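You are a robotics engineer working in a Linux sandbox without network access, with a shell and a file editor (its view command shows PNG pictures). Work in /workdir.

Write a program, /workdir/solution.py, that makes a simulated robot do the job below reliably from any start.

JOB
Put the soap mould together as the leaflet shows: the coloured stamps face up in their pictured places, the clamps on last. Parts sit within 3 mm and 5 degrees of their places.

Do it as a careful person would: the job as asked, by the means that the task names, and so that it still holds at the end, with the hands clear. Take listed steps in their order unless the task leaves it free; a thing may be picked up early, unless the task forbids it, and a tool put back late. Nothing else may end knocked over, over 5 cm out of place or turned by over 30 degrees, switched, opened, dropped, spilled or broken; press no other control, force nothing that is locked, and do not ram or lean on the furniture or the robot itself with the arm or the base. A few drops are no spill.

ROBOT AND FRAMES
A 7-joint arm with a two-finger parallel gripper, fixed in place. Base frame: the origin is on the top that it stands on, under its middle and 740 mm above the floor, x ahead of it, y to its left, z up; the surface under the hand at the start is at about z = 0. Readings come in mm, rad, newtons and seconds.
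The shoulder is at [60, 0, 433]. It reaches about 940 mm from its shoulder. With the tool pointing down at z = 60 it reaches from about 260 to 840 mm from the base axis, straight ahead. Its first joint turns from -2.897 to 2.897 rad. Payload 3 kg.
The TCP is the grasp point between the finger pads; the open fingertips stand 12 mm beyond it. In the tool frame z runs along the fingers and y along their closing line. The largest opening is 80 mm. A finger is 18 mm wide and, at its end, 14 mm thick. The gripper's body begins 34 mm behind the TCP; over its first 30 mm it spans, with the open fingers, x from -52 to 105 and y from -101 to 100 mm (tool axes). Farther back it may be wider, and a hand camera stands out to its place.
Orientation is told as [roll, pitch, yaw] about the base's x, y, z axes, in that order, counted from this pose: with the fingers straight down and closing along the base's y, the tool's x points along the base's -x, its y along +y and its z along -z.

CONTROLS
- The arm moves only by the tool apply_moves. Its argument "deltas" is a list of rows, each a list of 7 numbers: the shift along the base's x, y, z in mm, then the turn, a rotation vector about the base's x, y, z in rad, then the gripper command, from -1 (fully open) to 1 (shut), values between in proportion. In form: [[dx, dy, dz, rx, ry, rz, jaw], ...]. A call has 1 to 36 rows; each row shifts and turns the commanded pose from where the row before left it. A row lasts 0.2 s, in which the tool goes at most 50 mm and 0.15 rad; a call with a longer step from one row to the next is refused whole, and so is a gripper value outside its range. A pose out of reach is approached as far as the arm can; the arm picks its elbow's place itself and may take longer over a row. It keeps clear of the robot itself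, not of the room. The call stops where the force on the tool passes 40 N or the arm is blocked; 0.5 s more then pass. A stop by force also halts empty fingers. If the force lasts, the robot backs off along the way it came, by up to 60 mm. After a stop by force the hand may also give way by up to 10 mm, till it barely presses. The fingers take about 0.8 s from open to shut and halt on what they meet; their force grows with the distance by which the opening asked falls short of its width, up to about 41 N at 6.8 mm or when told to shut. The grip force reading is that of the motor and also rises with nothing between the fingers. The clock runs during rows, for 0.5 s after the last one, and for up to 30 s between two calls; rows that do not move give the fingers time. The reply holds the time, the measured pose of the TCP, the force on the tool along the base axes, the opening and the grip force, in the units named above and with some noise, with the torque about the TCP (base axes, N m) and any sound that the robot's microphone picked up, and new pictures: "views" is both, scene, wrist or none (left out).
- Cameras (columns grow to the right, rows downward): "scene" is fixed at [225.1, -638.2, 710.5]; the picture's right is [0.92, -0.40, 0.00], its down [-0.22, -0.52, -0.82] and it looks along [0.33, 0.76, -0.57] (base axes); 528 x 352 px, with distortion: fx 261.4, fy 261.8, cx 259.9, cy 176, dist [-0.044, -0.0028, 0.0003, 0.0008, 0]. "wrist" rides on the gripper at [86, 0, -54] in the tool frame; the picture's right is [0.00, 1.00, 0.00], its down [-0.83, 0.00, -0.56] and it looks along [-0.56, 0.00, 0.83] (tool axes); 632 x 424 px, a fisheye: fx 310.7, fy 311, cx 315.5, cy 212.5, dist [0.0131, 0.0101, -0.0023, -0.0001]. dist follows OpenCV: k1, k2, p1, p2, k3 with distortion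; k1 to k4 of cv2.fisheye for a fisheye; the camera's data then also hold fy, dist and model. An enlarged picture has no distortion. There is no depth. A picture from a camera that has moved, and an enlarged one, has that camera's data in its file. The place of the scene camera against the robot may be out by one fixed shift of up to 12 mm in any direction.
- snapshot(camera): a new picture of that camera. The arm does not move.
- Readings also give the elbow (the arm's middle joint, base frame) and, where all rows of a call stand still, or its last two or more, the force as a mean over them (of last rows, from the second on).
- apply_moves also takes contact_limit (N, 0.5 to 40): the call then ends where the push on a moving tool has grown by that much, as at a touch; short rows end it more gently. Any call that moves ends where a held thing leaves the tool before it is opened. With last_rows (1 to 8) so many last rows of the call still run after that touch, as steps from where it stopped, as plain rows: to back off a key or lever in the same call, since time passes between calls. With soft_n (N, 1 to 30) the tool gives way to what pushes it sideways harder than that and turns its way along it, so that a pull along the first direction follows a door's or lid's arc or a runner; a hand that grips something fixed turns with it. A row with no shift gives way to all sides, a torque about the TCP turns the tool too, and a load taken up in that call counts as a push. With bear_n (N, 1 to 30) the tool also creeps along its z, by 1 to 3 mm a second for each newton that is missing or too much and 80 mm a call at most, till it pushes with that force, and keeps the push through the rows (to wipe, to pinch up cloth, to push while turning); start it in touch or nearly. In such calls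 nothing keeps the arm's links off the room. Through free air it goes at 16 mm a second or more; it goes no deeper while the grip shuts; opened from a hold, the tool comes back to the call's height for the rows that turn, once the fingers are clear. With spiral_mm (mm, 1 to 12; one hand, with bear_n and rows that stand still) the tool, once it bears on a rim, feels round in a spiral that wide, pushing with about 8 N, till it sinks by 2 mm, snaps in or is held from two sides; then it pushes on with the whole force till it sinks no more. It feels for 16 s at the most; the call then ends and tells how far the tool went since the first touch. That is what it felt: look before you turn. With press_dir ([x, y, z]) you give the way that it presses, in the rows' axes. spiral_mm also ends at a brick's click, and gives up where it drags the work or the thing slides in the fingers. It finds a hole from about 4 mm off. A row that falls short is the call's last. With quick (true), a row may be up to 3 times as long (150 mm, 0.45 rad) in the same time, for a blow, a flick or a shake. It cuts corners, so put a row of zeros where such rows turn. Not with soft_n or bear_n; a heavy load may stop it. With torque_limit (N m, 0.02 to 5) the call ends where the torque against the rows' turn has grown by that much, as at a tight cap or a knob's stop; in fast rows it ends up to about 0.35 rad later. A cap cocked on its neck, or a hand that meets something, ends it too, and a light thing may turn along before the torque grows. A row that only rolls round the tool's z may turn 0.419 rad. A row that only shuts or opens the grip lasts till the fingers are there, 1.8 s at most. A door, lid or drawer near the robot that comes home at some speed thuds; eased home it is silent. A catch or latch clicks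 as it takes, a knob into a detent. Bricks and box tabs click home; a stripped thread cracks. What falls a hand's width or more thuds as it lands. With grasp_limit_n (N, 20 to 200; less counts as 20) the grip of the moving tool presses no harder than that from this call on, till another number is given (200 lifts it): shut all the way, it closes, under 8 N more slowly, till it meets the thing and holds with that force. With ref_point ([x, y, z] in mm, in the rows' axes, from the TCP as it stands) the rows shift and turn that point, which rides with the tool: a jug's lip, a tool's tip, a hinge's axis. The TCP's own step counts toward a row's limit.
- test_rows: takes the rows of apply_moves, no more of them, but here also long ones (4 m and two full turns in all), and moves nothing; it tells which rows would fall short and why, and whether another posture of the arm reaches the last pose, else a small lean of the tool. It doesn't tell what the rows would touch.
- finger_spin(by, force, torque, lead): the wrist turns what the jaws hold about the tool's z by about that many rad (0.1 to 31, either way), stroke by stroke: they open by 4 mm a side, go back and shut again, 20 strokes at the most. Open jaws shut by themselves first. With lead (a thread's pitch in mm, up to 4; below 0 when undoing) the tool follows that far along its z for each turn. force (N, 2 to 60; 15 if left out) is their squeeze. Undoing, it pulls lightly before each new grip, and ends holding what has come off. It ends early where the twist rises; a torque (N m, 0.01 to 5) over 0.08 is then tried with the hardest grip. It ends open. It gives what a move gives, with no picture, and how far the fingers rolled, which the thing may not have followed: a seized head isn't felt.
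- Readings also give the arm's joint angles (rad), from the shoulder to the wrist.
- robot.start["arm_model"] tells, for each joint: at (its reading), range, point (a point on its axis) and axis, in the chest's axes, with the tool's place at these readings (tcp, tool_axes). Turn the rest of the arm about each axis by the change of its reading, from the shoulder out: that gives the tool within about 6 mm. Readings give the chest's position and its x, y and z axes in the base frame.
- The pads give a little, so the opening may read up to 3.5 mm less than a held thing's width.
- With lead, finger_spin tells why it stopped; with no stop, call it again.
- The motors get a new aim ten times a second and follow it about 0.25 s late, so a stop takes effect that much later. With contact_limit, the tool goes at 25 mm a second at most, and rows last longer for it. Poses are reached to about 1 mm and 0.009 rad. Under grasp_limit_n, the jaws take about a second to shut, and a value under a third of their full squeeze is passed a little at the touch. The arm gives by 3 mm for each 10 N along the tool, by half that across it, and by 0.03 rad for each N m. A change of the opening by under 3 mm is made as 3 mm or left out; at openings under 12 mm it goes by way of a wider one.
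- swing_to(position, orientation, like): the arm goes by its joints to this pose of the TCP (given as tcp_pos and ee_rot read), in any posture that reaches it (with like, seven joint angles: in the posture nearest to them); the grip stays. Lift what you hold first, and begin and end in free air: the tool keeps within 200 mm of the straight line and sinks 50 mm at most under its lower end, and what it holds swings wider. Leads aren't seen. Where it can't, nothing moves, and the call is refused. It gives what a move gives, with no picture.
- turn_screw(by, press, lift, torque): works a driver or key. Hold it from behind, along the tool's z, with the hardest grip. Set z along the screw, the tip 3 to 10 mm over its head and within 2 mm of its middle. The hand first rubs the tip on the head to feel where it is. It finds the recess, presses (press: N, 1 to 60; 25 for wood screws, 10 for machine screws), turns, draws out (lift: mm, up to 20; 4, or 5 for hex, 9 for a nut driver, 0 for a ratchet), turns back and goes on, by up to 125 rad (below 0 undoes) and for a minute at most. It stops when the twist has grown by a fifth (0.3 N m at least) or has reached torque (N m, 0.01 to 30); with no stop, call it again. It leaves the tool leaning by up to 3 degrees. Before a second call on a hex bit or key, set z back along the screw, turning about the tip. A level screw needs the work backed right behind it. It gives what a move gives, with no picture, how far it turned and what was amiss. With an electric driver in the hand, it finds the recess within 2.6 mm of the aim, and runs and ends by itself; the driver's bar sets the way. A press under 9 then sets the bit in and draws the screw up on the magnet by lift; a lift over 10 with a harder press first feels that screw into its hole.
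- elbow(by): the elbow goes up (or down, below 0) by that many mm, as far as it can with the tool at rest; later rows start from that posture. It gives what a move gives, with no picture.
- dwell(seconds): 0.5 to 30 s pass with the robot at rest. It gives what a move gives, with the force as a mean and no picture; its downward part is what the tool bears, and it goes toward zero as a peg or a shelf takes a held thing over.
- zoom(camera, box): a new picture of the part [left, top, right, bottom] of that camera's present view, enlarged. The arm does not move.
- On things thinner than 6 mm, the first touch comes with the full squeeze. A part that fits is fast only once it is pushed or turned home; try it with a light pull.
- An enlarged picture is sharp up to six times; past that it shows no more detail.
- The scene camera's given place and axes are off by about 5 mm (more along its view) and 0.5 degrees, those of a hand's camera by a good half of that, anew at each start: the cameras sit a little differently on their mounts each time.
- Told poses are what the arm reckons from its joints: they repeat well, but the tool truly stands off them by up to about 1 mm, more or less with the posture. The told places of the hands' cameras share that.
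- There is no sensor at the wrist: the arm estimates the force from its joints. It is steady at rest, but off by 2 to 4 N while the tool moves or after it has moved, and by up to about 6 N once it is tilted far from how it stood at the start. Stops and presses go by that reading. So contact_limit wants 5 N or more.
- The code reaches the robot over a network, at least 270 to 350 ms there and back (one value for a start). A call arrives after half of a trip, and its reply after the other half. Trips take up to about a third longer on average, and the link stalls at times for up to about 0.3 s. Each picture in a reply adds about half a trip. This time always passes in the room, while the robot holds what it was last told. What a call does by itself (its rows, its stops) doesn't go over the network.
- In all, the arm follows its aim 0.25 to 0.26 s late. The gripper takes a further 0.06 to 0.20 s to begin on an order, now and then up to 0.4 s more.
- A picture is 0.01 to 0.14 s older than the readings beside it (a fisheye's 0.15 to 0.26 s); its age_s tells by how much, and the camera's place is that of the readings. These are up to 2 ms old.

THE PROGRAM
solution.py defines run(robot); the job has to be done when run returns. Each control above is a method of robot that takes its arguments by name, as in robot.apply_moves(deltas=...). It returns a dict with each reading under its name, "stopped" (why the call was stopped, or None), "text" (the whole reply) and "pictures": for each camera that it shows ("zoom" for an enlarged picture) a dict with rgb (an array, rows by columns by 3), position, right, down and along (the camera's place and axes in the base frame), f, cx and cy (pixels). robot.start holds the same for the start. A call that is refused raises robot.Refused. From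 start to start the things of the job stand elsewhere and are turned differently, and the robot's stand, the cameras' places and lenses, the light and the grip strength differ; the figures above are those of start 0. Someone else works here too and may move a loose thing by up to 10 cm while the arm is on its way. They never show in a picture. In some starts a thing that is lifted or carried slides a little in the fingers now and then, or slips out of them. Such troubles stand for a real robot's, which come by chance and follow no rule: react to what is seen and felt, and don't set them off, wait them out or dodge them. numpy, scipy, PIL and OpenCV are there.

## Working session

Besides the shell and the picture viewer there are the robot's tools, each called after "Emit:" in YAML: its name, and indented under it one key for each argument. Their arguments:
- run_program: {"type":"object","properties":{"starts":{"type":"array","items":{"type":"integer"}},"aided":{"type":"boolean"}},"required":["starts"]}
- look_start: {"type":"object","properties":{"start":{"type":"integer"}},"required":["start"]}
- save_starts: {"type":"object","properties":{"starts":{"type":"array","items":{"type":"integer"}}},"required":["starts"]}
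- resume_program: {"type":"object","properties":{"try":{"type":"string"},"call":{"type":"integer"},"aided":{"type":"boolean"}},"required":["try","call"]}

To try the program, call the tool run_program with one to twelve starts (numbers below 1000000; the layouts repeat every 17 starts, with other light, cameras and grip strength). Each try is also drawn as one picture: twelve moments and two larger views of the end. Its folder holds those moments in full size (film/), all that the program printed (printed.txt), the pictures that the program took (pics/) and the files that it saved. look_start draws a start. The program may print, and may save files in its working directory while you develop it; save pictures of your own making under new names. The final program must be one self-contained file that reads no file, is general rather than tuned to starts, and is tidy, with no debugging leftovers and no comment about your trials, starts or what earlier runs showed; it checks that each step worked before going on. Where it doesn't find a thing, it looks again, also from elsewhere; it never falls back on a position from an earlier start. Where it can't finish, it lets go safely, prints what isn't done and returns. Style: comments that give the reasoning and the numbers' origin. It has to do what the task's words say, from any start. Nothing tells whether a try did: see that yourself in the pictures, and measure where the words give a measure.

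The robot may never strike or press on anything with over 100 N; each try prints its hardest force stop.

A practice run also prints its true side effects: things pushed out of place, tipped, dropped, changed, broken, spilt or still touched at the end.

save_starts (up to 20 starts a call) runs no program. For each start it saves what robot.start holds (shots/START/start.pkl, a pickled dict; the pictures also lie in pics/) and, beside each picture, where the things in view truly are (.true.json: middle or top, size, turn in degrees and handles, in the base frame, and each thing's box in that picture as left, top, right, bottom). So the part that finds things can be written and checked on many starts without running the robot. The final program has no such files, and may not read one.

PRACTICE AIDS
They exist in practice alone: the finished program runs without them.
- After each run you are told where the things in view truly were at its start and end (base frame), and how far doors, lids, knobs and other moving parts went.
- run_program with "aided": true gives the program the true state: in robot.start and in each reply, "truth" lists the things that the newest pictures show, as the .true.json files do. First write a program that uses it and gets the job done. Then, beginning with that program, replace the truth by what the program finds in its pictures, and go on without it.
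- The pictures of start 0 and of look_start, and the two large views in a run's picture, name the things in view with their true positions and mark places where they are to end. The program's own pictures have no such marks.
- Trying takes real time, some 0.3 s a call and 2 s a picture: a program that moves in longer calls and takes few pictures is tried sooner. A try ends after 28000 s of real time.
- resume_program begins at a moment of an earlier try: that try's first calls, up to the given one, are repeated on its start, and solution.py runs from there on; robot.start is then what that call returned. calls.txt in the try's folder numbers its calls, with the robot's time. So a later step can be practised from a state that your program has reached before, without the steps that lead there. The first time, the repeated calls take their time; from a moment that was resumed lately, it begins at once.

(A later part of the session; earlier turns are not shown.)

```bash
cd /workdir && cat src/20_vision.py src/25_search.py
```

```text
# ---------------------------------------------------------------- pictures

class Camera:
    """How a camera truly sits against its told place, in its own axes."""

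    def __init__(self):
        self.offset = np.eye(4)
        self.table = None                        # the table's colour as this camera sees it


class View:
    """One picture, with the means to project into it."""

    def __init__(self, picture, camera, screen=None):
        self.camera, self.lens, self.rgb = camera, picture, picture['rgb']
        self.screen = screen or Boxes()          # parts of the robot that stand in the picture
        left, _, right = np.linalg.svd(np.array([picture[k] for k in ('right', 'down', 'along')], float).T)
        self.told = pose(picture['position'], left @ right)
        self.error = np.eye(4)                   # what the arm's reckoning is off by, for this picture
        # Logarithms make an edge in shade as strong as one in the light.
        self.log = np.log(cv2.GaussianBlur(self.rgb.astype(np.float32), (0, 0), 0.7) + 20)

    @property
    def frame(self):
        return self.told @ self.error @ self.camera.offset

    @property
    def eye(self):
        return self.frame[:3, 3]

    def project(self, points):
        """Pixel positions; points outside the lens's field get positions outside the picture."""
        local = apply(inverse(self.frame), points)
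        x, y, z = local[..., 0], local[..., 1], local[..., 2]
        model, k = self.lens.get('model'), self.lens.get('dist')
        side = np.hypot(x, y) + 1e-9
        if model == 'fisheye':
            angle = np.arctan2(side, z)
            square = np.minimum(angle, 1.3) ** 2
            scale = angle * (1 + square * (k[0] + square * (k[1] + square * (k[2] + square * k[3])))) / side
            scale = np.where(angle < 1.1, scale, 10 / side)     # the picture's corners are black
            x, y = x * scale, y * scale
        else:
            z = np.maximum(z, side / 3)
            x, y = x / z, y / z
            if model == 'radial':
                square = np.minimum(x * x + y * y, 2.5)
                scale = 1 + square * (k[0] + square * (k[1] + square * k[4]))
                x, y = (x * scale + 2 * k[2] * x * y + k[3] * (square + 2 * x * x),
                        y * scale + 2 * k[3] * x * y + k[2] * (square + 2 * y * y))
        # A plain picture's cx and cy count from its corner, an enlarged one's from its first pixel's middle.
        return np.stack([self.lens['f'] * x + self.lens['cx'],
                         self.lens.get('fy', self.lens['f']) * y + self.lens['cy']], -1) - (.5 if model else 0)

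    def holds(self, pixels, margin=2):
        height, width = self.rgb.shape[:2]
        return ((pixels > margin) & (pixels < np.array([width, height]) - 1 - margin)).all(-1)

    def shows(self, points, blockers):
        seen = self.holds(self.project(points))
        seen[seen] = ~(blockers + self.screen).hide(self.eye, points[seen])
        return seen


def sample(image, pixels):
    """Bilinear values of an image at an array of pixel positions."""
    flat = pixels.reshape(-1, 2).astype(np.float32)
    count = len(flat)
    rows = np.zeros((count // 1024 + 1, 1024, 2), np.float32)      # remap takes no very long rows
    rows.reshape(-1, 2)[:count] = flat
    values = cv2.remap(image, rows, None, cv2.INTER_LINEAR, borderMode=cv2.BORDER_REPLICATE)
    return values.reshape((-1,) + image.shape[2:])[:count].reshape(pixels.shape[:-1] + image.shape[2:])


# ---------------------------------------------------------------- colours
# A colour is (log red - log green, log green - log blue, log green).  Counted from the table's
# colour it hardly depends on the light or the camera.  For each material: middle and spread.
MATERIALS = {
    'table': ((0, 0, -.1), (.02, .035, .35)),
    'wood': ((.15, .02, -.4), (.03, .045, .3)),
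    'rest': ((.08, -.03, -.7), (.025, .04, .25)),
    'dark': ((.07, -.1, -.9), (.03, .05, .25)),
    'white': ((-.1, -.26, -.05), (.04, .07, .35)),
    'pink': ((.3, -.46, -.25), (.1, .08, .35)),
    'orange': ((.35, .23, -.3), (.06, .11, .35)),
    'yellow': ((0, .48, .1), (.04, .16, .35)),
    'green': ((-.48, -.02, 0), (.12, .08, .35)),
    'purple': ((.07, -.74, -.5), (.06, .12, .35)),
    'blue': ((-.45, -.64, -.3), (.12, .1, .35)),
}
# Shade makes the three browns look like each other: (material, what it may look like, how likely on an
# upright face and on a top).  A rest's top is full of dark slots.
SHADED = (('wood', 'rest', .7, .2), ('wood', 'dark', .45, .1), ('rest', 'dark', .7, .7), ('dark', 'rest', .6, .3))


def colours_of(log):
    return np.stack([log[..., 0] - log[..., 1], log[..., 1] - log[..., 2], log[..., 1]], -1)


def table_colour(views):
    """The commonest warm colour in the pictures; floor, walls and paper are greyer than that."""
    colours = np.concatenate([colours_of(view.log[::4, ::4]).reshape(-1, 3) for view in views])
    colours = colours[colours[:, 1] > .23]
    counts, reds, greens = np.histogram2d(colours[:, 0], colours[:, 1], 60, [(-.15, .45), (.2, .8)])
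    i, j = np.unravel_index(cv2.GaussianBlur(counts, (0, 0), 1.5).argmax(), counts.shape)
    near = np.hypot(colours[:, 0] - reds[i] - .005, colours[:, 1] - greens[j] - .005) < .04
    return np.median(colours[near], 0)


def likenesses(log, table):
    """For each material, how well (0 to 1) it explains the pixels against the material that does so best."""
    colours = colours_of(log) - table
    misfit = {name: (((colours - np.float32(middle)) / np.float32(spread)) ** 2).sum(-1)
              for name, (middle, spread) in MATERIALS.items()}
    least = np.minimum(np.min(list(misfit.values()), 0), 12)     # beyond 3.5 sigma it is none of them
    return {name: np.exp(.5 * (least - value)) for name, value in misfit.items()}


def in_shade(like, material, top=False):
    """The likeness to a material, allowing for shade."""
    return np.max([like[material]] + [chances[top] * like[other] for name, other, *chances in SHADED if name == material], 0)


# ---------------------------------------------------------------- fitting models to edges

EDGE_STEP = 0.5        # px between the samples of a profile across an edge
EDGE_FLOOR = 0.011     # log contrast per px that grain and wood figure reach by themselves


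class EdgeProbe:
    """Contrast profiles across the edges that one view should show of one thing."""

    def __init__(self, thing, view, blockers, reach, spacing=9):
        self.thing, self.view = thing, view
        self.count = 0
        points, along, edge = self._choose_points(blockers, spacing)
        if not len(points):
            return
        self.count, self.points, self.edge = len(points), points, edge
        world = apply(thing.pose, points)
        self.pixels = view.project(world)
        slopes = np.stack([view.project(world + .1 * axis) - self.pixels for axis in np.eye(3)], -1) / .1
        tangent = unit((slopes @ (along @ thing.pose[:3, :3].T)[..., None])[..., 0])
        self.normal = tangent[:, ::-1] * [1, -1]
        self.slope = (self.normal[:, None] @ slopes)[:, 0]           # px across the edge per mm
        self.scale = np.linalg.norm(self.slope, axis=1)
        # From close by a rounded edge is many pixels wide, so it is sampled more coarsely.
        self.step = EDGE_STEP * np.clip(self.scale / 3, 1, 4)[:, None]
        span = math.ceil(np.clip(np.median((reach * self.scale + 1.5) / self.step[:, 0]), 6, 120))
        self.offsets = np.arange(-span, span + 1) * self.step
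        across = np.arange(-span - 3, span + 4) * self.step
        grid = (self.pixels[:, None, None] + across[:, :, None, None] * self.normal[:, None, None]
                + np.linspace(-.4, .4, 5)[:, None] * spacing * tangent[:, None, None])
        profile = sample(view.log, grid).mean(2)
        profile = (profile[:, :-2] + 2 * profile[:, 1:-1] + profile[:, 2:]) / 4
        change = (profile[:, 4:] - profile[:, :-4]) / (4 * EDGE_STEP)
        # Wood on wood often differs in hue alone, so hue counts double.
        grey = change.mean(2, keepdims=True)
        self.contrast = np.sqrt(grey[..., 0] ** 2 + 4 * ((change - grey) ** 2).mean(2))
        # On the logarithms a blurred step would seem to lie towards its dark side.
        self.steepness = self.contrast * np.exp(profile.mean(2))[:, 2:-2]
        # A stamp's own edges have its colour on one side; those of its pocket, close by, have not.
        self.own = np.ones(self.contrast.shape)
        if thing.colour:
            like = likenesses(profile, view.camera.table)[thing.colour]
            self.own = .15 + .85 * np.maximum(like[:, 4:], like[:, :-4])
        # The points of one edge share their errors, so a long edge counts as a few only.
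        self.share = 1 / np.sqrt(np.maximum(1, np.bincount(edge)[edge] / 3))

    def _choose_points(self, blockers, spacing):
        shape, frame, view = self.thing.shape, self.thing.pose, self.view
        eye = apply(inverse(frame), view.eye)
        start, end = shape.edge_ends[:, 0], shape.edge_ends[:, 1]
        length = np.linalg.norm(end - start, axis=1)
        direction = (end - start) / length[:, None]
        nearest = start + direction * np.clip(((eye - start) * direction).sum(1), 0, length)[:, None]
        step = np.maximum(np.linalg.norm(nearest - eye, axis=1), 40) * spacing / view.lens['f']
        counts = np.maximum(1, ((length - 2 * shape.rounding) / step).astype(int))
        edge = np.repeat(np.arange(len(counts)), counts)
        part = (np.arange(len(edge)) - (np.cumsum(counts) - counts)[edge] + .5) / counts[edge]
        points = start[edge] + (end - start)[edge] * part[:, None]
        along, faces, sense = direction[edge], shape.edge_faces[edge], shape.edge_sense[edge]
        to_eye = unit(eye - points)
        facing = (faces @ to_eye[..., None])[..., 0]
        sideways = np.linalg.norm(np.cross(to_eye, along), axis=1)
        pixel_length = length[edge] * sideways * view.lens['f'] / np.linalg.norm(eye - points, axis=1)
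        # Where an edge runs away from the eye, its points are thinned to an even spacing in the picture.
        strides = np.cumsum(np.minimum(pixel_length / counts[edge] / spacing * 1.3, 1))
        # Of a face that is seen at a glancing angle only the outline counts: its inner edge is faint and close to that.
        outline = (sense > 0) & (facing.min(1) <= 0) & (facing.max(1) > 0)
        keep = ((outline | (facing.min(1) > .12)) & (np.diff(np.floor(strides + .5), prepend=0) > 0)
                & (sideways > .1) & (pixel_length > .8 * spacing))
        # A rounded edge shows where the sight line grazes it, or else along its crown.
        crown = unit(faces.sum(1))
        graze = unit(np.cross(to_eye, along))
        graze *= np.sign((graze * crown).sum(1))[:, None]
        outward = np.where(outline[:, None], graze, crown)
        clear = points + .4 * crown
        points = points + shape.rounding * (sense > 0)[:, None] * (outward - faces.sum(1))
        keep[keep] = view.holds(view.project(apply(frame, points[keep])), 5)
        keep[keep] = view.shows(apply(frame, clear[keep]), blockers + self.thing.boxes)
        return points[keep], along[keep], edge[keep]

    def jacobian(self, frame, world):
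        """Pixels across each edge per twist of a frame that carries the points."""
        slope = self.slope @ frame[:3, :3]
        return np.c_[slope, np.cross(apply(inverse(frame), world), slope)]

    def peaks(self, count=4):
        """Offsets and strengths (0 to 1) of the clearest steps in each profile."""
        before, middle, after = self.steepness[:, :-2], self.steepness[:, 1:-1], self.steepness[:, 2:]
        height = (self.contrast * (self.contrast > EDGE_FLOOR) * self.own)[:, 1:-1] * (middle >= before) * (middle > after)
        best = np.argsort(-height, axis=1)[:, :count]
        fraction = (before - after) / (2 * np.minimum(before - 2 * middle + after, -1e-9))
        offset = np.take_along_axis(self.offsets[:, 1:-1] + self.step * fraction.clip(-1, 1), best, 1)
        height = np.take_along_axis(height, best, 1)
        # Sharpening rings a strong edge with weak ones; they count for little.
        return offset, height / (height + 2 * EDGE_FLOOR) * np.sqrt(height / (height[:, :1] + 1e-9))


class Unknown:
    """A pose that a fit may change, and how far (one sigma for each twist axis) it may be off."""

    def __init__(self, owner, field, sigma):
        self.owner, self.field, self.sigma = owner, field, np.maximum(sigma, 1e-6)
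        self.prior = self.value

    @property
    def value(self):
        return getattr(self.owner, self.field)

    def move(self, twist):
        setattr(self.owner, self.field, nudged(self.value, twist))


def fit(things, views, unknowns, others=(), reaches=(4, 1.5, .8)):
    """Moves the unknowns till the things' edges lie on those in the views.

    reaches: how far (mm) to search for the edges, round by round.  Returns the last probes.
    """
    index = {id(unknown.owner): 6 * n for n, unknown in enumerate(unknowns)}
    stiffness = np.concatenate([unknown.sigma for unknown in unknowns]) ** -2.0
    probes = []
    for reach in reaches:
        probes = []
        for thing in things:
            blockers = boxes_of(t for t in (*things, *others) if t is not thing)
            probes += [EdgeProbe(thing, view, blockers, reach) for view in views]
        probes = [probe for probe in probes if probe.count]
        if not probes:
            break
        rows = []
        for probe in probes:
            world, view = apply(probe.thing.pose, probe.points), probe.view
            block = np.zeros((probe.count, len(stiffness)))
            moving = [(thing, thing.pose, 1) for thing in (probe.thing, probe.thing.carrier) if thing]
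            for owner, frame, sign in moving + [(view.camera, view.frame, -1), (view, view.told @ view.error, -1)]:
                if id(owner) in index:
                    block[:, index[id(owner)]:index[id(owner)] + 6] = sign * probe.jacobian(frame, world)
            rows.append(block)
        jacobian = np.concatenate(rows)
        offset, strength = (np.concatenate(part) for part in zip(*(probe.peaks() for probe in probes)))
        scale = np.concatenate([probe.scale for probe in probes])
        share = np.concatenate([probe.share for probe in probes])
        noise = np.hypot(.35, .12 * scale)             # px: the picture's and the model's own error
        drift = np.concatenate([twist_between(unknown.prior, unknown.value) for unknown in unknowns])
        twist = np.zeros(len(stiffness))
        # The gate narrows step by step, so that each point settles on the step that agrees with the rest.
        for gate in np.geomspace(reach / 2, reach / 12, 10):
            width = np.hypot(gate * scale, noise)[:, None]
            miss = offset - (jacobian @ twist)[:, None]
            belief = strength * np.exp(-.5 * (miss / width) ** 2)
            best = belief.argmax(1)[:, None]
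            weight = np.take_along_axis(belief, best, 1)[:, 0] * share / noise ** 2
            target = np.take_along_axis(offset, best, 1)[:, 0]
            twist = np.linalg.solve(jacobian.T @ (weight[:, None] * jacobian) + np.diag(stiffness),
                                    jacobian.T @ (weight * target) - stiffness * drift)
        for n, unknown in enumerate(unknowns):
            unknown.move(twist[6 * n:6 * n + 6])
        miss = offset - (jacobian @ twist)[:, None]
        agreed = (strength * (abs(miss) < 2.5 * noise[:, None])).max(1)
        best = (strength * np.exp(-.5 * (miss / (2 * noise[:, None])) ** 2)).argmax(1)[:, None]
        bounds = np.cumsum([probe.count for probe in probes])[:-1]
        for probe, part, left in zip(probes, np.split(agreed, bounds),
                                     np.split(np.take_along_axis(miss, best, 1)[:, 0], bounds)):
            probe.agreed, probe.miss = part, left
    return probes


def agreement(thing, probes):
    """The share (0 to 1) of the thing's visible edges that a fit has found."""
    probes = [probe for probe in probes if probe.thing is thing]
    if sum(probe.count for probe in probes) < 8:
        return 0.0
    # Each direction of edges has a say of its own: else the long ones would outvote a plank's ends.
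    direction = np.concatenate([abs(np.diff(thing.shape.edge_ends[probe.edge], axis=1)[:, 0]).argmax(1) for probe in probes])
    share = np.concatenate([probe.share for probe in probes])
    return np.average(np.concatenate([probe.agreed for probe in probes]),
                      weights=share / np.sqrt(np.bincount(direction, share)[direction] + 3))


def refine(thing, views, others, reaches):
    """Fits one thing and returns the agreement.  Unless it is free, it only slides and turns on what it stands on."""
    level, shift = (abs(thing.pose[2, :3]) < .7) * (not thing.free), reaches[0] / 2
    spin = min(shift / thing.shape.size.max() * 2, .06)
    sigma = np.r_[np.where(level | thing.free, shift, .5), np.where(level, .003, spin)]
    return agreement(thing, fit([thing], views, [Unknown(thing, 'local', sigma)], others, reaches))


# ---------------------------------------------------------------- motifs

MOTIF_CONTRAST = .07   # half of what the faintest motif shows against its face


def paleness(stamp, view, points):
    """The raised motif is paler than the stamp's face, in light and shade alike."""
    on_top = np.c_[points, np.full(len(points), np.sign(stamp.pose[2, 2]) * stamp.shape.size[2] / 2)]
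    values = sample(view.log, view.project(apply(stamp.pose, on_top)))
    return values.min(1) - values.max(1)


def turn_to_motif(stamp, view):
    """Turns the model of a flat-lying stamp so that its motif is where the picture shows it."""
    field = np.array(list(itertools.product(np.arange(-20, 21), np.arange(-12, 13))))
    plain = np.percentile(paleness(stamp, view, field), [40, 94])
    face_up = plain[1] - plain[0] > MOTIF_CONTRAST
    if face_up != (stamp.pose[2, 2] > 0):
        stamp.pose = stamp.pose @ pose(rotation=turn(0, math.pi))
    if face_up and stamp.colour in MOTIF_MARKS:
        marks = np.array([(x + dx, s * y) for x, y in MOTIF_MARKS[stamp.colour] for s in (-1, 1) for dx in (-1, 0, 1)])
        if paleness(stamp, view, marks).mean() < paleness(stamp, view, -marks).mean():
            stamp.pose = stamp.pose @ pose(rotation=turn(2, math.pi))


# ---------------------------------------------------------------- searching by colour

class Sketch:
    """A view resampled on a grid of directions, beside what the known things should look like in it.

    Where a material explains the picture better than the known things do, something
    unknown of that material stands in the line of sight.
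    """
    FOCUS, SHAPE = 150, (232, 340)           # stereographic, at about half the picture's resolution
    MIDDLE = np.array([169.5, 115.5], np.float32)

    def __init__(self, view):
        self.view, self.frame = view, view.frame
        self.eye = self.frame[:3, 3]
        flat = (np.argwhere(np.ones(self.SHAPE))[:, ::-1] - self.MIDDLE) / self.FOCUS
        square = (flat ** 2).sum(1, keepdims=True)
        self.rays = np.c_[4 * flat, 4 - square] / (4 + square) @ self.frame[:3, :3].T
        pixels = view.project(self.eye + 100 * self.rays)
        self.like = likenesses(sample(view.log, pixels), view.camera.table)
        # What is outside the picture, or behind the hand, is hidden at no distance.
        self.sight = np.where(view.holds(pixels) & np.isinf(view.screen.cast(self.eye, self.rays)),
                              (STAND + FOOT).cast(self.eye, self.rays), 0)
        self.depth = self.agreed = self.owner = None

    def draw(self, outline, things):
        """Begins anew from the table.  NaN stands for a background of unknown colour."""
        to_table = -self.eye[2] / np.minimum(self.rays[:, 2], -1e-6)
        on_table = (inside(outline, self.eye + to_table[:, None] * self.rays) > 15) & (to_table < self.sight)
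        self.depth = np.minimum(to_table, self.sight)
        self.agreed = np.where(on_table, self.like['table'], np.nan)
        self.owner = np.zeros(len(self.rays), np.int64)
        for thing in things:
            self.add(thing)

    def add(self, thing):
        # The leaflet is drawn large, since its place is known only roughly, and it is of many colours.
        leaflet, near = thing.kind == 'leaflet', np.arange(len(self.rays))
        if not leaflet:
            near = near[thing.hull.cast(self.eye, self.rays) < self.depth]
        depth = thing.boxes.grown(14 * leaflet).cast(self.eye, self.rays[near])
        depth, near = depth[depth < self.depth[near]], near[depth < self.depth[near]]
        self.depth[near], self.owner[near] = depth, id(thing)
        self.agreed[near] = np.nan if leaflet else in_shade(self.like, thing.material)[near]

    def gain(self, material):
        """From -1 to 1: how much better the material explains each direction than the known things do.

        There is one column for upright faces, which are often in the shade, and one for tops.
        """
        like, agreed = np.c_[in_shade(self.like, material), in_shade(self.like, material, True)], self.agreed[:, None]
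        gain = np.where(np.isnan(agreed), np.minimum(like - .5, 0), like - agreed)
        return cv2.GaussianBlur(np.float32(gain).reshape(*self.SHAPE, 2), (0, 0), .8).reshape(-1, 2)

    def find(self, local):
        """For points in the camera's axes: their directions' indices, their distances, and whether they can be seen."""
        distance = np.sqrt(np.einsum('...k,...k', local, local))
        scale = 2 * self.FOCUS / (local[..., 2] + distance + 1e-3)
        column, row = (np.clip(local[..., k] * scale + self.MIDDLE[k] + .5, 0, self.SHAPE[1 - k] - 1).astype(np.int32)
                       for k in (0, 1))
        index = row * self.SHAPE[1] + column
        return index, distance, distance < self.depth[index] + 4


def inside(outline, points):
    """How far points lie within a convex outline whose corners run anticlockwise."""
    inward = unit(np.roll(outline, -1, 0) - outline)[:, ::-1] * [-1, 1]
    return (np.asarray(points)[..., :2] @ inward.T - (outline * inward).sum(1)).min(-1)


class Lattice:
    """Points over a part of the table, at the heights where things may be."""
    PITCH = 6

    def __init__(self, sketches, low, high, heights=(4, 10, 20, 32, 44, 58, 74)):
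        axes = [np.arange(a, b, self.PITCH) for a, b in zip(low, high)]
        self.points = np.float32(np.stack(np.meshgrid(*axes, heights, indexing='ij'), -1))
        self.sketches = sketches
        self.lookups = [sketch.find(np.float32(apply(inverse(sketch.frame), self.points)))[:2] for sketch in sketches]

    def mean(self, maps, doubt):
        """The maps' mean over the sketches that see each point; nearer ones count more, and few are doubted."""
        total = weights = 0
        for sketch, (index, distance), values in zip(self.sketches, self.lookups, maps):
            weight = (distance < sketch.depth[index] + 4) * np.minimum(450 / distance, 1) ** 2
            total, weights = total + weight * values[index], weights + weight
        return np.float32(total / (weights + doubt))


def silhouette_gain(shape, rotations, positions, sketches, gains):
    """For many poses of a shape: the gain summed over its visible faces, and their area (mm2)."""
    middles, axes, areas = shape.patches
    total = seen = 0
    is_top = np.intp(abs(rotations[:, 2, axes]) > .7)
    for sketch, gain in zip(sketches, gains):
        to_camera = sketch.frame[:3, :3]
        turned, shifts = np.float32(to_camera.T @ rotations), np.float32((positions - sketch.eye) @ to_camera)
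        eye = -(shifts[:, None] @ turned)[:, 0]
        # Of two opposite faces, the one towards the eye is taken.
        points = np.where(axes[:, None] == np.arange(3), np.sign(eye)[:, None] * middles, middles)
        index, distance, visible = sketch.find(points @ turned.transpose(0, 2, 1) + shifts[:, None])
        area = visible * areas * np.maximum(abs(eye) - shape.size / 2, 0)[:, axes] / distance
        total, seen = total + (area * gain[index, is_top]).sum(1), seen + area.sum(1)
    return total, seen


def match(gain, area):
    """A matched filter: it grows with the area explained, and falls with every part of the silhouette that is not."""
    return gain / np.sqrt(area + 500)


def hunt(kind, seeds, sketches, gains, random):
    """The poses of a thing, over the seed points, whose silhouettes match best: one for each way of lying.

    Thousands of random poses are scored, and the best of them are improved by ever smaller random steps.
    A part may lie with any axis up, on the table or higher, or aslant; the other things stand as they do.
    Returns (pose, whether it is aloft, whether it is aslant) for each.
    """
    shape = SHAPES[kind]
    if kind in RIMS:
        manners = [(way, aloft, False) for way in WAYS_UP for aloft in (False, True)] + [(way, True, True) for way in WAYS_UP]
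        if shape.size[0] > 100:                  # a plank stays on its end only where it is set so, a divider not even then
            manners = manners[:int(shape.size[1] > THIN)] + manners[2:6] + manners[7:]
    else:
        manners = [(LEAFLET_LEAN[:3, :3] if kind == 'leaflet' else np.eye(3), False, False)]
    tries, kept, children = 600, 6, 14
    rotations, aloft, aslant = (np.repeat(column, tries, 0) for column in zip(*manners))

    def vary(rotations, spin, tilt):
        tilts = random.normal(size=(len(spin), 3)) * tilt
        return Rotation.from_rotvec(np.outer(spin, [0, 0, 1])).as_matrix() @ rotations @ Rotation.from_rotvec(tilts).as_matrix()

    def score(rotations, positions, aloft):
        floor = abs(rotations[:, 2]) @ shape.size / 2
        positions[:, 2] = np.where(aloft, np.maximum(positions[:, 2], floor), floor)
        return match(*silhouette_gain(shape, rotations, positions, sketches, gains))

    rotations = vary(rotations, random.uniform(0, 2 * math.pi, len(aloft)), aslant[:, None] * .3)
    positions = (seeds[random.integers(len(seeds), size=len(aloft))]
                 - (rotations @ (random.uniform(-.4, .4, (len(aloft), 3)) * shape.size)[..., None])[..., 0])
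    scores = score(rotations, positions, aloft)
    best = (np.argsort(-scores.reshape(-1, tries))[:, :kept] + tries * np.arange(len(manners))[:, None]).ravel()
    rotations, positions, scores, aslant, aloft = (array[best] for array in (rotations, positions, scores, aslant, aloft))
    parents = np.repeat(np.arange(len(best)), children)
    levers = np.hypot(np.roll(shape.size, 1), np.roll(shape.size, 2)) / 3         # mm that the faces move per rad
    for step in np.geomspace(10, 1, 18):
        # Each trial changes only some of the pose, and a long thing shifts more along itself.
        chosen = random.random((len(parents), 7)) < .45
        shift = random.normal(size=(len(parents), 3)) * chosen[:, :3] * step * np.clip(shape.size / 80, .6, 2)
        moved = positions[parents] + (rotations[parents] @ shift[..., None])[..., 0]
        turned = vary(rotations[parents], random.normal(size=len(parents)) * chosen[:, 3] * step / levers.max(),
                      aslant[parents, None] * chosen[:, 4:] * step / np.maximum(levers, 30))
        trial = score(turned, moved, aloft[parents])
        winner = trial.reshape(-1, children).argmax(1) + children * np.arange(len(best))
        better = trial[winner] > scores
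        for array, new in ((rotations, turned), (positions, moved), (scores, trial)):
            array[better] = new[winner[better]]
    return [(pose(positions[k], rotations[k]), aloft[k], aslant[k])
            for k in scores.reshape(-1, kept).argmax(1) + kept * np.arange(len(manners))]
```

```bash
cd /workdir && cat src/27_room.py src/30_arm.py
```

```text
# ---------------------------------------------------------------- the room

STAMP_COLOURS = ('pink', 'orange', 'yellow', 'green', 'purple', 'blue')
# All that is on the table, in the order of the search: large and tall things first, since they hide the others.
# The kinds of one family look alike.
FAMILIES = ([(('leaflet',), None), (('base',), None), (('side', 'side', 'end', 'end'), None),
             (('long rest', 'short rest'), None), (('long divider', 'short divider', 'short divider'), None),
             (('clamp', 'clamp'), None)] + [(('stamp',), colour) for colour in STAMP_COLOURS])
HALF_TURNS = [np.eye(3)] + [turn(axis, math.pi) for axis in range(3)]
# A true thing shows over half of its edges and a mean colour gain over 0.4; shadows and clutter show under 0.3 of the edges.
LEAST_EDGES, LEAST_GAIN = .36, .25
LEAST_MATCH = 27       # what a third of a stamp's top gives; less is glare, or a corner of something


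def best_sketches(points, sketches, count):
    """Those that show the points largest."""
    def worth(sketch):
        _, distance, visible = sketch.find(apply(inverse(sketch.frame), points))
        return (visible / distance ** 2).sum()

    return sorted(filter(worth, sketches), key=worth, reverse=True)[:count]


def alike(thing, other):
    """Whether two supposed things fill the same room, to within 3 mm."""
    corners, others = (apply(one.pose, one.shape.corners()) for one in (thing, other))
    return np.linalg.norm(corners[:, None] - others, axis=2).min(1).max() < 3


def turn_to_cuts(thing, views, others):
    """A silhouette is the same any way round; its notches and grooves, or its label, tell how a thing lies."""
    blockers = boxes_of(others)

    def label(frame, view):
        points = apply(frame, [(x, (LABEL[2] + LABEL[3]) / 2, 12) for x in range(LABEL[0], LABEL[1], 4)])
        return -likenesses(sample(view.log, view.project(points)), view.camera.table)['wood'].mean()

    def cuts(frame, view):
        triples, normals = thing.shape.openings
        triples, normals = apply(frame, triples), normals @ frame[:3, :3].T
        to_eye = view.eye - triples[:, 0]
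        seen = view.shows((triples + normals[:, None]).reshape(-1, 3), blockers).reshape(-1, 3).all(1)
        weight = seen * np.maximum((unit(to_eye) * normals).sum(1) - .15, 0) * view.lens['f'] / np.linalg.norm(to_eye, axis=1)
        # An opening differs from the face on both of its sides; wood figure does so by under 0.15.
        values = sample(view.log, view.project(triples))
        contrast = np.linalg.norm(values[:, 1:] - values[:, :1], axis=2).min(1)
        return weight @ (np.minimum(contrast, .6) - .15)

    frames = [thing.pose @ pose(rotation=half) for half in (HALF_TURNS if thing.kind in RIMS else HALF_TURNS[::3])]
    scores = [sum((label if thing.kind == 'base' else cuts)(frame, view) for view in views) for frame in frames]
    thing.pose = frames[np.argmax(scores)]
    return np.array(scores)


def calibrate(base, views, others):
    """Finds how the camera truly sits, from views of the base with the hand turned in different ways.

    The mount is off by several mm, more than the base's edges lie apart.  So the base is first
    found in each view by itself, and the mount that makes those places agree starts the joint fit.
    """
    camera, corners, sightings = views[0].camera, base.shape.corners(), []
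    for view in views:
        trials = [Thing('base', nudged(base.pose, [x, y, 0, 0, 0, 0])) for x, y in ((0, 0), (6, 6), (-6, 6), (6, -6), (-6, -6))]
        scores = [agreement(trial, fit([trial], [view], [Unknown(trial, 'local', [8, 8, 8, .01, .01, .01])], others, (10, 5, 2.5, 1.2)))
                  for trial in trials]
        sightings.append((view.told, apply(inverse(view.frame) @ trials[np.argmax(scores)].pose, corners)))
    mount_sigma = np.array([3, 3, 4, .007, .007, .007])
    x0, y0, yaw0 = *base.pose[:2, 3], yaw_of(base.pose)

    def poses(values):
        x, y, yaw = values[6:]
        return nudged(np.eye(4), values[:6] * mount_sigma), pose((x0 + x, y0 + y, 12), turn(2, yaw0 + yaw * DEG))

    def misses(values):
        mount, place = poses(values)
        return np.r_[np.ravel([apply(told @ mount, seen) - apply(place, corners) for told, seen in sightings]), values[:6]]

    mount = Unknown(camera, 'offset', mount_sigma)
    camera.offset, base.pose = poses(least_squares(misses, np.zeros(9), loss='soft_l1').x)
    place = Unknown(base, 'local', [10, 10, .05, .0005, .0005, .02])
    errors = [Unknown(view, 'error', [.3, .3, .3, .0007, .0007, .0007]) for view in views]
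    return agreement(base, fit([base], views, [mount, place] + errors, others, (2, 1.2, .8)))


class Room:
    """What is known of the table and the things on it."""

    def __init__(self):
        self.things = []
        self.outline = SHOULDER[:2] + 1100 * np.array([[-1, -1], [1, -1], [1, 1], [-1, 1]])
        self.walls = Boxes()
        self.forgotten = []                      # a thing is often found again as it was
        self.random = np.random.default_rng(0)

    def all(self, kind, colour=None):
        return [thing for thing in self.things if (thing.kind, thing.colour) == (kind, colour)]

    def loose(self, kind, colour=None):
        return [thing for thing in self.all(kind, colour) if thing.carrier is None]

    def without(self, *things):
        return [thing for thing in self.things if thing not in things]

    def lacks(self, kinds, colour):
        return any(len(self.all(kind, colour)) < kinds.count(kind) for kind in kinds)

    def sketch(self, views):
        sketches = [Sketch(view) for view in views]
        for sketch in sketches:
            sketch.draw(self.outline, self.things)
        return sketches

    def find_table(self, views):
        sketches = self.sketch(views)
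        lattice = Lattice(sketches, self.outline.min(0), self.outline.max(0), [0])
        top, spots = lattice.mean([sketch.like['table'] for sketch in sketches], .05)[..., 0] > .4, lattice.points[:, :, 0, :2]
        count, labels = cv2.connectedComponents(cv2.morphologyEx(np.uint8(top), cv2.MORPH_OPEN, np.ones((5, 5))))
        near = np.linalg.norm(spots - SHOULDER[:2], axis=-1) < 450
        ours = 1 + np.bincount(labels[near], minlength=count + 1)[1:].argmax()
        # Its far corners are out of sight, but it is a rectangle.
        self.outline = cv2.convexHull(cv2.boxPoints(cv2.minAreaRect(spots[labels == ours])))[:, 0].astype(float)
        # Any edge that is too far off for the robot to stand at may have a wall just behind it.
        for a, b in zip(self.outline, np.roll(self.outline, -1, 0)):
            frame = pose([*(a + b) / 2, 0], turn(2, math.atan2(*(b - a)[::-1])))
            if apply(inverse(frame), SHOULDER)[1] > 450:
                reach = np.linalg.norm(b - a) / 2
                self.walls += Boxes.spanning((-reach, reach, -200, -15, -100, 1500)).at(frame)

    def review(self, views):
        """Fits the loose things that the views show well, and returns those that they contradict."""
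        sketches, gone = self.sketch(views), []
        for thing in [thing for thing in self.things if thing.carrier is None and thing.kind not in ('base', 'leaflet')]:
            owned = [(sketch.owner == id(thing)) & (sketch.depth < 450) for sketch in sketches]
            area = sum(((sketch.depth[part] / sketch.FOCUS) ** 2).sum() for sketch, part in zip(sketches, owned))
            if area > .4 * thing.shape.size.prod() / thing.shape.size.min():
                colour = np.concatenate([sketch.agreed[part] for sketch, part in zip(sketches, owned)]).mean()
                if colour < .35 or refine(thing, views, self.without(thing), (7, 3.5, 1.5)) < LEAST_EDGES:
                    gone.append(thing)
        return gone

    def scan(self, views, middle, reach, families=FAMILIES, focus=np.inf):
        """Adds the missing things that the views show within reach of a point; those within the focus come first."""
        sketches = self.sketch(views)
        lattice = Lattice(sketches, np.maximum(middle[:2] - reach, self.outline.min(0)),
                          np.minimum(middle[:2] + reach, self.outline.max(0)))
        spots = lattice.points[:, :, 0, :2]
        nearness = 1 / (1 + ((spots - middle[:2]) ** 2).sum(-1) / focus ** 2)
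        for kinds, colour in families:
            untried, size = inside(self.outline, spots) > 5, SHAPES[kinds[0]].size
            for _ in range(len(kinds) + 4):
                if not self.lacks(kinds, colour):
                    break
                gains = {sketch: sketch.gain(colour or MATERIAL_OF[kinds[0]]) for sketch in sketches}
                volume = lattice.mean([gain.mean(1) for gain in gains.values()], .3)
                worth = untried * cv2.GaussianBlur(np.maximum(volume.max(2), 0), (0, 0), np.median(size) / 4 / lattice.PITCH)
                worth *= (worth > .08) * nearness
                if not worth.any():
                    break
                distance = np.linalg.norm(spots - spots[np.unravel_index(worth.argmax(), worth.shape)], axis=-1)
                volume *= (distance < size.max() / 3 + 10)[..., None]
                seeds = lattice.points[volume > .6 * volume.max()]
                chosen = best_sketches(seeds, sketches, 6)
                thing = self._identify(kinds, colour, seeds, chosen, [gains[sketch] for sketch in chosen])
                if thing and self._admit(thing, kinds.count(thing.kind)):
                    for sketch in sketches:
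                        sketch.draw(self.outline, self.things)
                else:
                    untried &= distance > size.max() / 3 + 10

    def _suggestions(self, kind, spot):
        """Poses near the spot with a part standing in the middle of a rest's slot: either may point to the other."""
        for other in self.things:
            if np.linalg.norm(other.pose[:2, 3] - spot) < 220:
                part, rest = (other.kind, kind) if kind in SLOTS else (kind, other.kind)
                size, level = SHAPES[part].size, pose((*other.pose[:2, 3], 0), turn(2, yaw_of(other.pose)))
                for y in [y for y, thickness in SLOTS[rest] if thickness == size[1]] if REST_OF.get(part) == rest else ():
                    if kind == part:
                        yield level @ pose((0, y, SLOT_FLOOR + size[2] / 2))
                    else:
                        yield from (level @ pose(rotation=half) @ pose((0, -y, 10)) for half in HALF_TURNS[::3])

    def _identify(self, kinds, colour, seeds, sketches, gains):
        """The thing that explains the seeds best, by its silhouette and then by its edges, or None."""
        def silhouette(thing):
            return np.ravel(silhouette_gain(thing.shape, thing.pose[None, :3, :3], thing.pose[None, :3, 3], sketches, gains))

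        # Things mostly lie level, and often stand in the slots; the other poses have to do better to be believed.
        trials = [(1.1, Thing(kind, frame)) for kind in sorted(set(kinds)) for frame in self._suggestions(kind, seeds[:, :2].mean(0))]
        trials += [(1.05, Thing(thing.kind, thing.pose, colour, thing.free)) for thing in self.forgotten
                   if thing.kind in kinds and thing.colour == colour]
        trials += [(1 - .06 * aloft - .05 * aslant, Thing(kind, frame, colour, bool(aloft)))
                   for kind in sorted(set(kinds)) for frame, aloft, aslant in hunt(kind, seeds, sketches, gains, self.random)]
        matches = np.array([trust * match(*silhouette(thing)) for trust, thing in trials])
        tried, best = [], (0, None, None)
        for k in np.argsort(-matches):
            trust, thing = trials[k]
            if matches[k] < max(.8 * matches.max(), LEAST_MATCH) or any(alike(thing, other) for other in tried):
                continue
            tried.append(Thing(thing.kind, thing.pose, colour))
            views = [sketch.view for sketch in best_sketches(apply(thing.pose, thing.shape.corners()), sketches, 3)]
            doubt = max(4, thing.shape.size.max() / 40)
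            edges = refine(thing, views, self.things, (2 * doubt, doubt, doubt / 2, doubt / 4))
            gain, area = silhouette(thing)
            thing.score, worth = trust * edges * gain / (area + 1), trust * edges * match(gain, area)
            if len(self.all(thing.kind, colour)) >= kinds.count(thing.kind):
                worth *= .85                     # there are enough of this kind already
            VERBOSE > 1 and LOG('    ', thing.name, trust, f'{matches[k]:.0f} {match(gain, area):.0f} {gain / (area + 1):.2f} e {edges:.2f}', thing.pose[:3, 3], thing.pose[2, :3])
            if edges > LEAST_EDGES and gain > LEAST_GAIN * area and worth > best[0] and thing.hull.gap(STAND + FOOT, 0) > -3:
                best = worth, thing, views
        _, thing, views = best
        VERBOSE and LOG('  ?', kinds[0], seeds.mean(0).round(), len(seeds), f'{matches.max():.0f}', thing and (thing.name, thing.pose[:3, 3].round(), round(float(thing.score), 2)))
        if thing and thing.kind not in ('stamp', 'leaflet'):
            turn_to_cuts(thing, views, self.things)
            refine(thing, views, self.things, (2, 1))
        return thing

    def _admit(self, thing, quota):
        """Takes the thing in, if it is better borne out than the loose ones that it overlaps or that have its name."""
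        rivals = [other for other in self.things if thing.boxes.gap(other.boxes, 0) < -4]
        namesakes = [other for other in self.all(thing.kind, thing.colour) if other not in rivals]
        if len(namesakes) >= quota:
            rivals.append(min(namesakes, key=lambda other: other.score))
        if any(other.score >= thing.score for other in rivals):
            return False
        self.things = self.without(*rivals) + [thing]
        return True
# ---------------------------------------------------------------- the arm

TOOL_DOWN = np.diag([-1.0, 1.0, -1.0])     # the tool's axes at roll = pitch = yaw = 0
FULL_OPENING = 80.0
SHOULDER = np.array([60.0, 0.0, 433.0])
JOINT_MARGIN = 0.04                        # rad kept from every joint's stop
ROLL_MARGIN = 0.15                         # the robot does not work round the last joint's stop as this model does


def tool_pose(position, yaw, pitch=0.0, roll=0.0):
    """At pitch 0 the camera looks along the yaw and 56 degrees down; more pitch steepens its view."""
    return pose(position, turn(2, yaw) @ turn(1, pitch) @ turn(0, roll) @ TOOL_DOWN)


def between(start, end, step=40.0, turn_step=.14):
    """Evenly spaced poses on the straight way, the start left out."""
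    shift = end[:3, 3] - start[:3, 3]
    spin = to_rotvec(end[:3, :3] @ start[:3, :3].T)
    count = max(1, math.ceil(np.linalg.norm(shift) / step), math.ceil(np.linalg.norm(spin) / turn_step))
    return [pose(start[:3, 3] + shift * part, from_rotvec(spin * part) @ start[:3, :3])
            for part in np.arange(1, count + 1) / count]


def polar(position):
    """Distance and bearing from the first joint's axis."""
    x, y = position[0] - SHOULDER[0], position[1] - SHOULDER[1]
    return math.hypot(x, y), math.atan2(y, x)


def from_polar(radius, bearing, height):
    return np.array([SHOULDER[0] + radius * math.cos(bearing), SHOULDER[1] + radius * math.sin(bearing), height])


class Kinematics:
    """The arm's model, to choose postures and to tell what is within reach."""

    def __init__(self, start):
        model = start['arm_model']
        chest = pose(start['chest position'], np.array(start['chest axes']).T)
        self.at, self.range = np.array(model['at']), np.array(model['range'])
        self.points = apply(chest, model['point'])
        self.axes = unit(np.array(model['axis']) @ chest[:3, :3].T)
        left, _, right = np.linalg.svd(np.array(model['tool_axes']).T)
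        self.tool = chest @ pose(model['tcp'], left @ right)

    def forward(self, joints):
        """The tool's pose, and a point on each joint's axis with that axis."""
        frame, points, axes = np.eye(4), [], []
        for point, axis, angle in zip(self.points, self.axes, joints - self.at):
            points.append(frame[:3, :3] @ point + frame[:3, 3])
            axes.append(frame[:3, :3] @ axis)
            rotation = from_rotvec(axis * angle)
            frame = frame @ pose(point - rotation @ point, rotation)
        return frame @ self.tool, np.array(points), np.array(axes)

    def solve(self, tool, guess=None):
        """Joint angles for the pose with the elbow up, or None if it is out of reach."""
        if guess is None:
            bearing = polar(apply(tool, [0, 0, -200]))[1]
            heading = tool[:3, 1]
            twist = wrap(math.atan2(-heading[0], heading[1]) - bearing - 45 * DEG) + 45 * DEG
            guess = [bearing, .4, 0, 2.0, 0, .8, -twist]
        joints = np.array(guess, float)
        low, high = self.range.T + [[JOINT_MARGIN], [-JOINT_MARGIN]]
        for _ in range(40):
            now, points, axes = self.forward(joints)
            # 200 mm is the tool's length: it makes turns comparable with shifts.
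            miss = np.r_[tool[:3, 3] - now[:3, 3], 200 * to_rotvec(tool[:3, :3] @ now[:3, :3].T)]
            if np.linalg.norm(miss) < .5:
                return joints if low[6] + ROLL_MARGIN < joints[6] < high[6] - ROLL_MARGIN else None
            slope = np.c_[np.cross(axes, now[:3, 3] - points), 200 * axes].T
            # The third and fifth joints take the arm out of its upright plane: they are used sparingly.
            ease = np.array([1, 1, .1, 1, .3, 1, 1])
            for _ in range(2):
                step = ease * (slope.T @ np.linalg.solve((slope * ease) @ slope.T + 30 * np.eye(6), miss))
                ease[((joints <= low) & (step < 0)) | ((joints >= high) & (step > 0))] = 0
            moved = np.clip(joints + step * min(1, .5 / abs(step).max()), low, high)
            if abs(moved - joints).max() < 2e-4:
                break
            joints = moved
        return None


class Arm:
    """Moves the tool through absolute poses and keeps the latest readings."""

    def __init__(self, robot):
        self.robot = robot
        self.model = Kinematics(robot.start)
        self.opening = FULL_OPENING          # as asked; the reading is self.width
        self._note(robot.start)
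        self.aim = self.pose

    def _note(self, reply):
        self.reply = reply
        NOTE(reply)
        self.pose = pose(reply['tcp_pos'], Rotation.from_euler('xyz', reply['ee_rot']).as_matrix() @ TOOL_DOWN)
        self.width = reply['width']
        self.force = np.array(reply.get('mean force', reply['ft_force']))
        self.joints = np.array(reply['joint angles'])

    def _rows(self, poses, start):
        jaw = 1 - 2 * self.opening / FULL_OPENING
        return [[*map(float, b[:3, 3] - a[:3, 3]), *map(float, to_rotvec(b[:3, :3] @ a[:3, :3].T)), float(jaw)]
                for a, b in zip([start] + poses, poses)]

    def follow(self, poses, **options):
        """Goes through the poses, one a row.  Returns why it was stopped, or None."""
        for first in range(0, len(poses), 36):
            chunk = poses[first:first + 36]
            self._note(self.robot.apply_moves(deltas=self._rows(chunk, self.aim), **options))
            self.aim = chunk[-1]
            miss = twist_between(self.aim, self.pose)
            short = np.linalg.norm(miss[:3]) > 6 or np.linalg.norm(miss[3:]) > 3 * DEG
            why = self.reply['stopped'] or (short and 'the arm fell short')
            if why:
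                self.aim = self.pose
                return why
        return None

    def move(self, *targets, step=25.0, **options):
        """Straight from each pose to the next, `step` mm a row."""
        return self.follow([row for a, b in zip((self.aim,) + targets, targets) for row in between(a, b, step)], **options)

    def swing(self, target, joints, stride):
        """Goes by the joints to the posture, in parts of so many rad at most.  Returns why it was stopped, or None."""
        start, count = self.joints, math.ceil(abs(joints - self.joints).max() / stride + 1e-9)
        for k in range(1, count + 1):
            posture = start + (joints - start) * k / count
            tool = target if k == count else self.model.forward(posture)[0]
            angles = Rotation.from_matrix(tool[:3, :3] @ TOOL_DOWN).as_euler('xyz')
            self._note(self.robot.swing_to(position=tool[:3, 3].tolist(), orientation=angles.tolist(), like=posture.tolist()))
            self.aim = self.pose if self.reply['stopped'] else tool
            if self.reply['stopped']:
                return self.reply['stopped']
        return None

    def set_opening(self, opening, **options):
        self.opening = float(np.clip(opening, 0, FULL_OPENING))
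        return self.follow([self.aim] * 3, **options)
```

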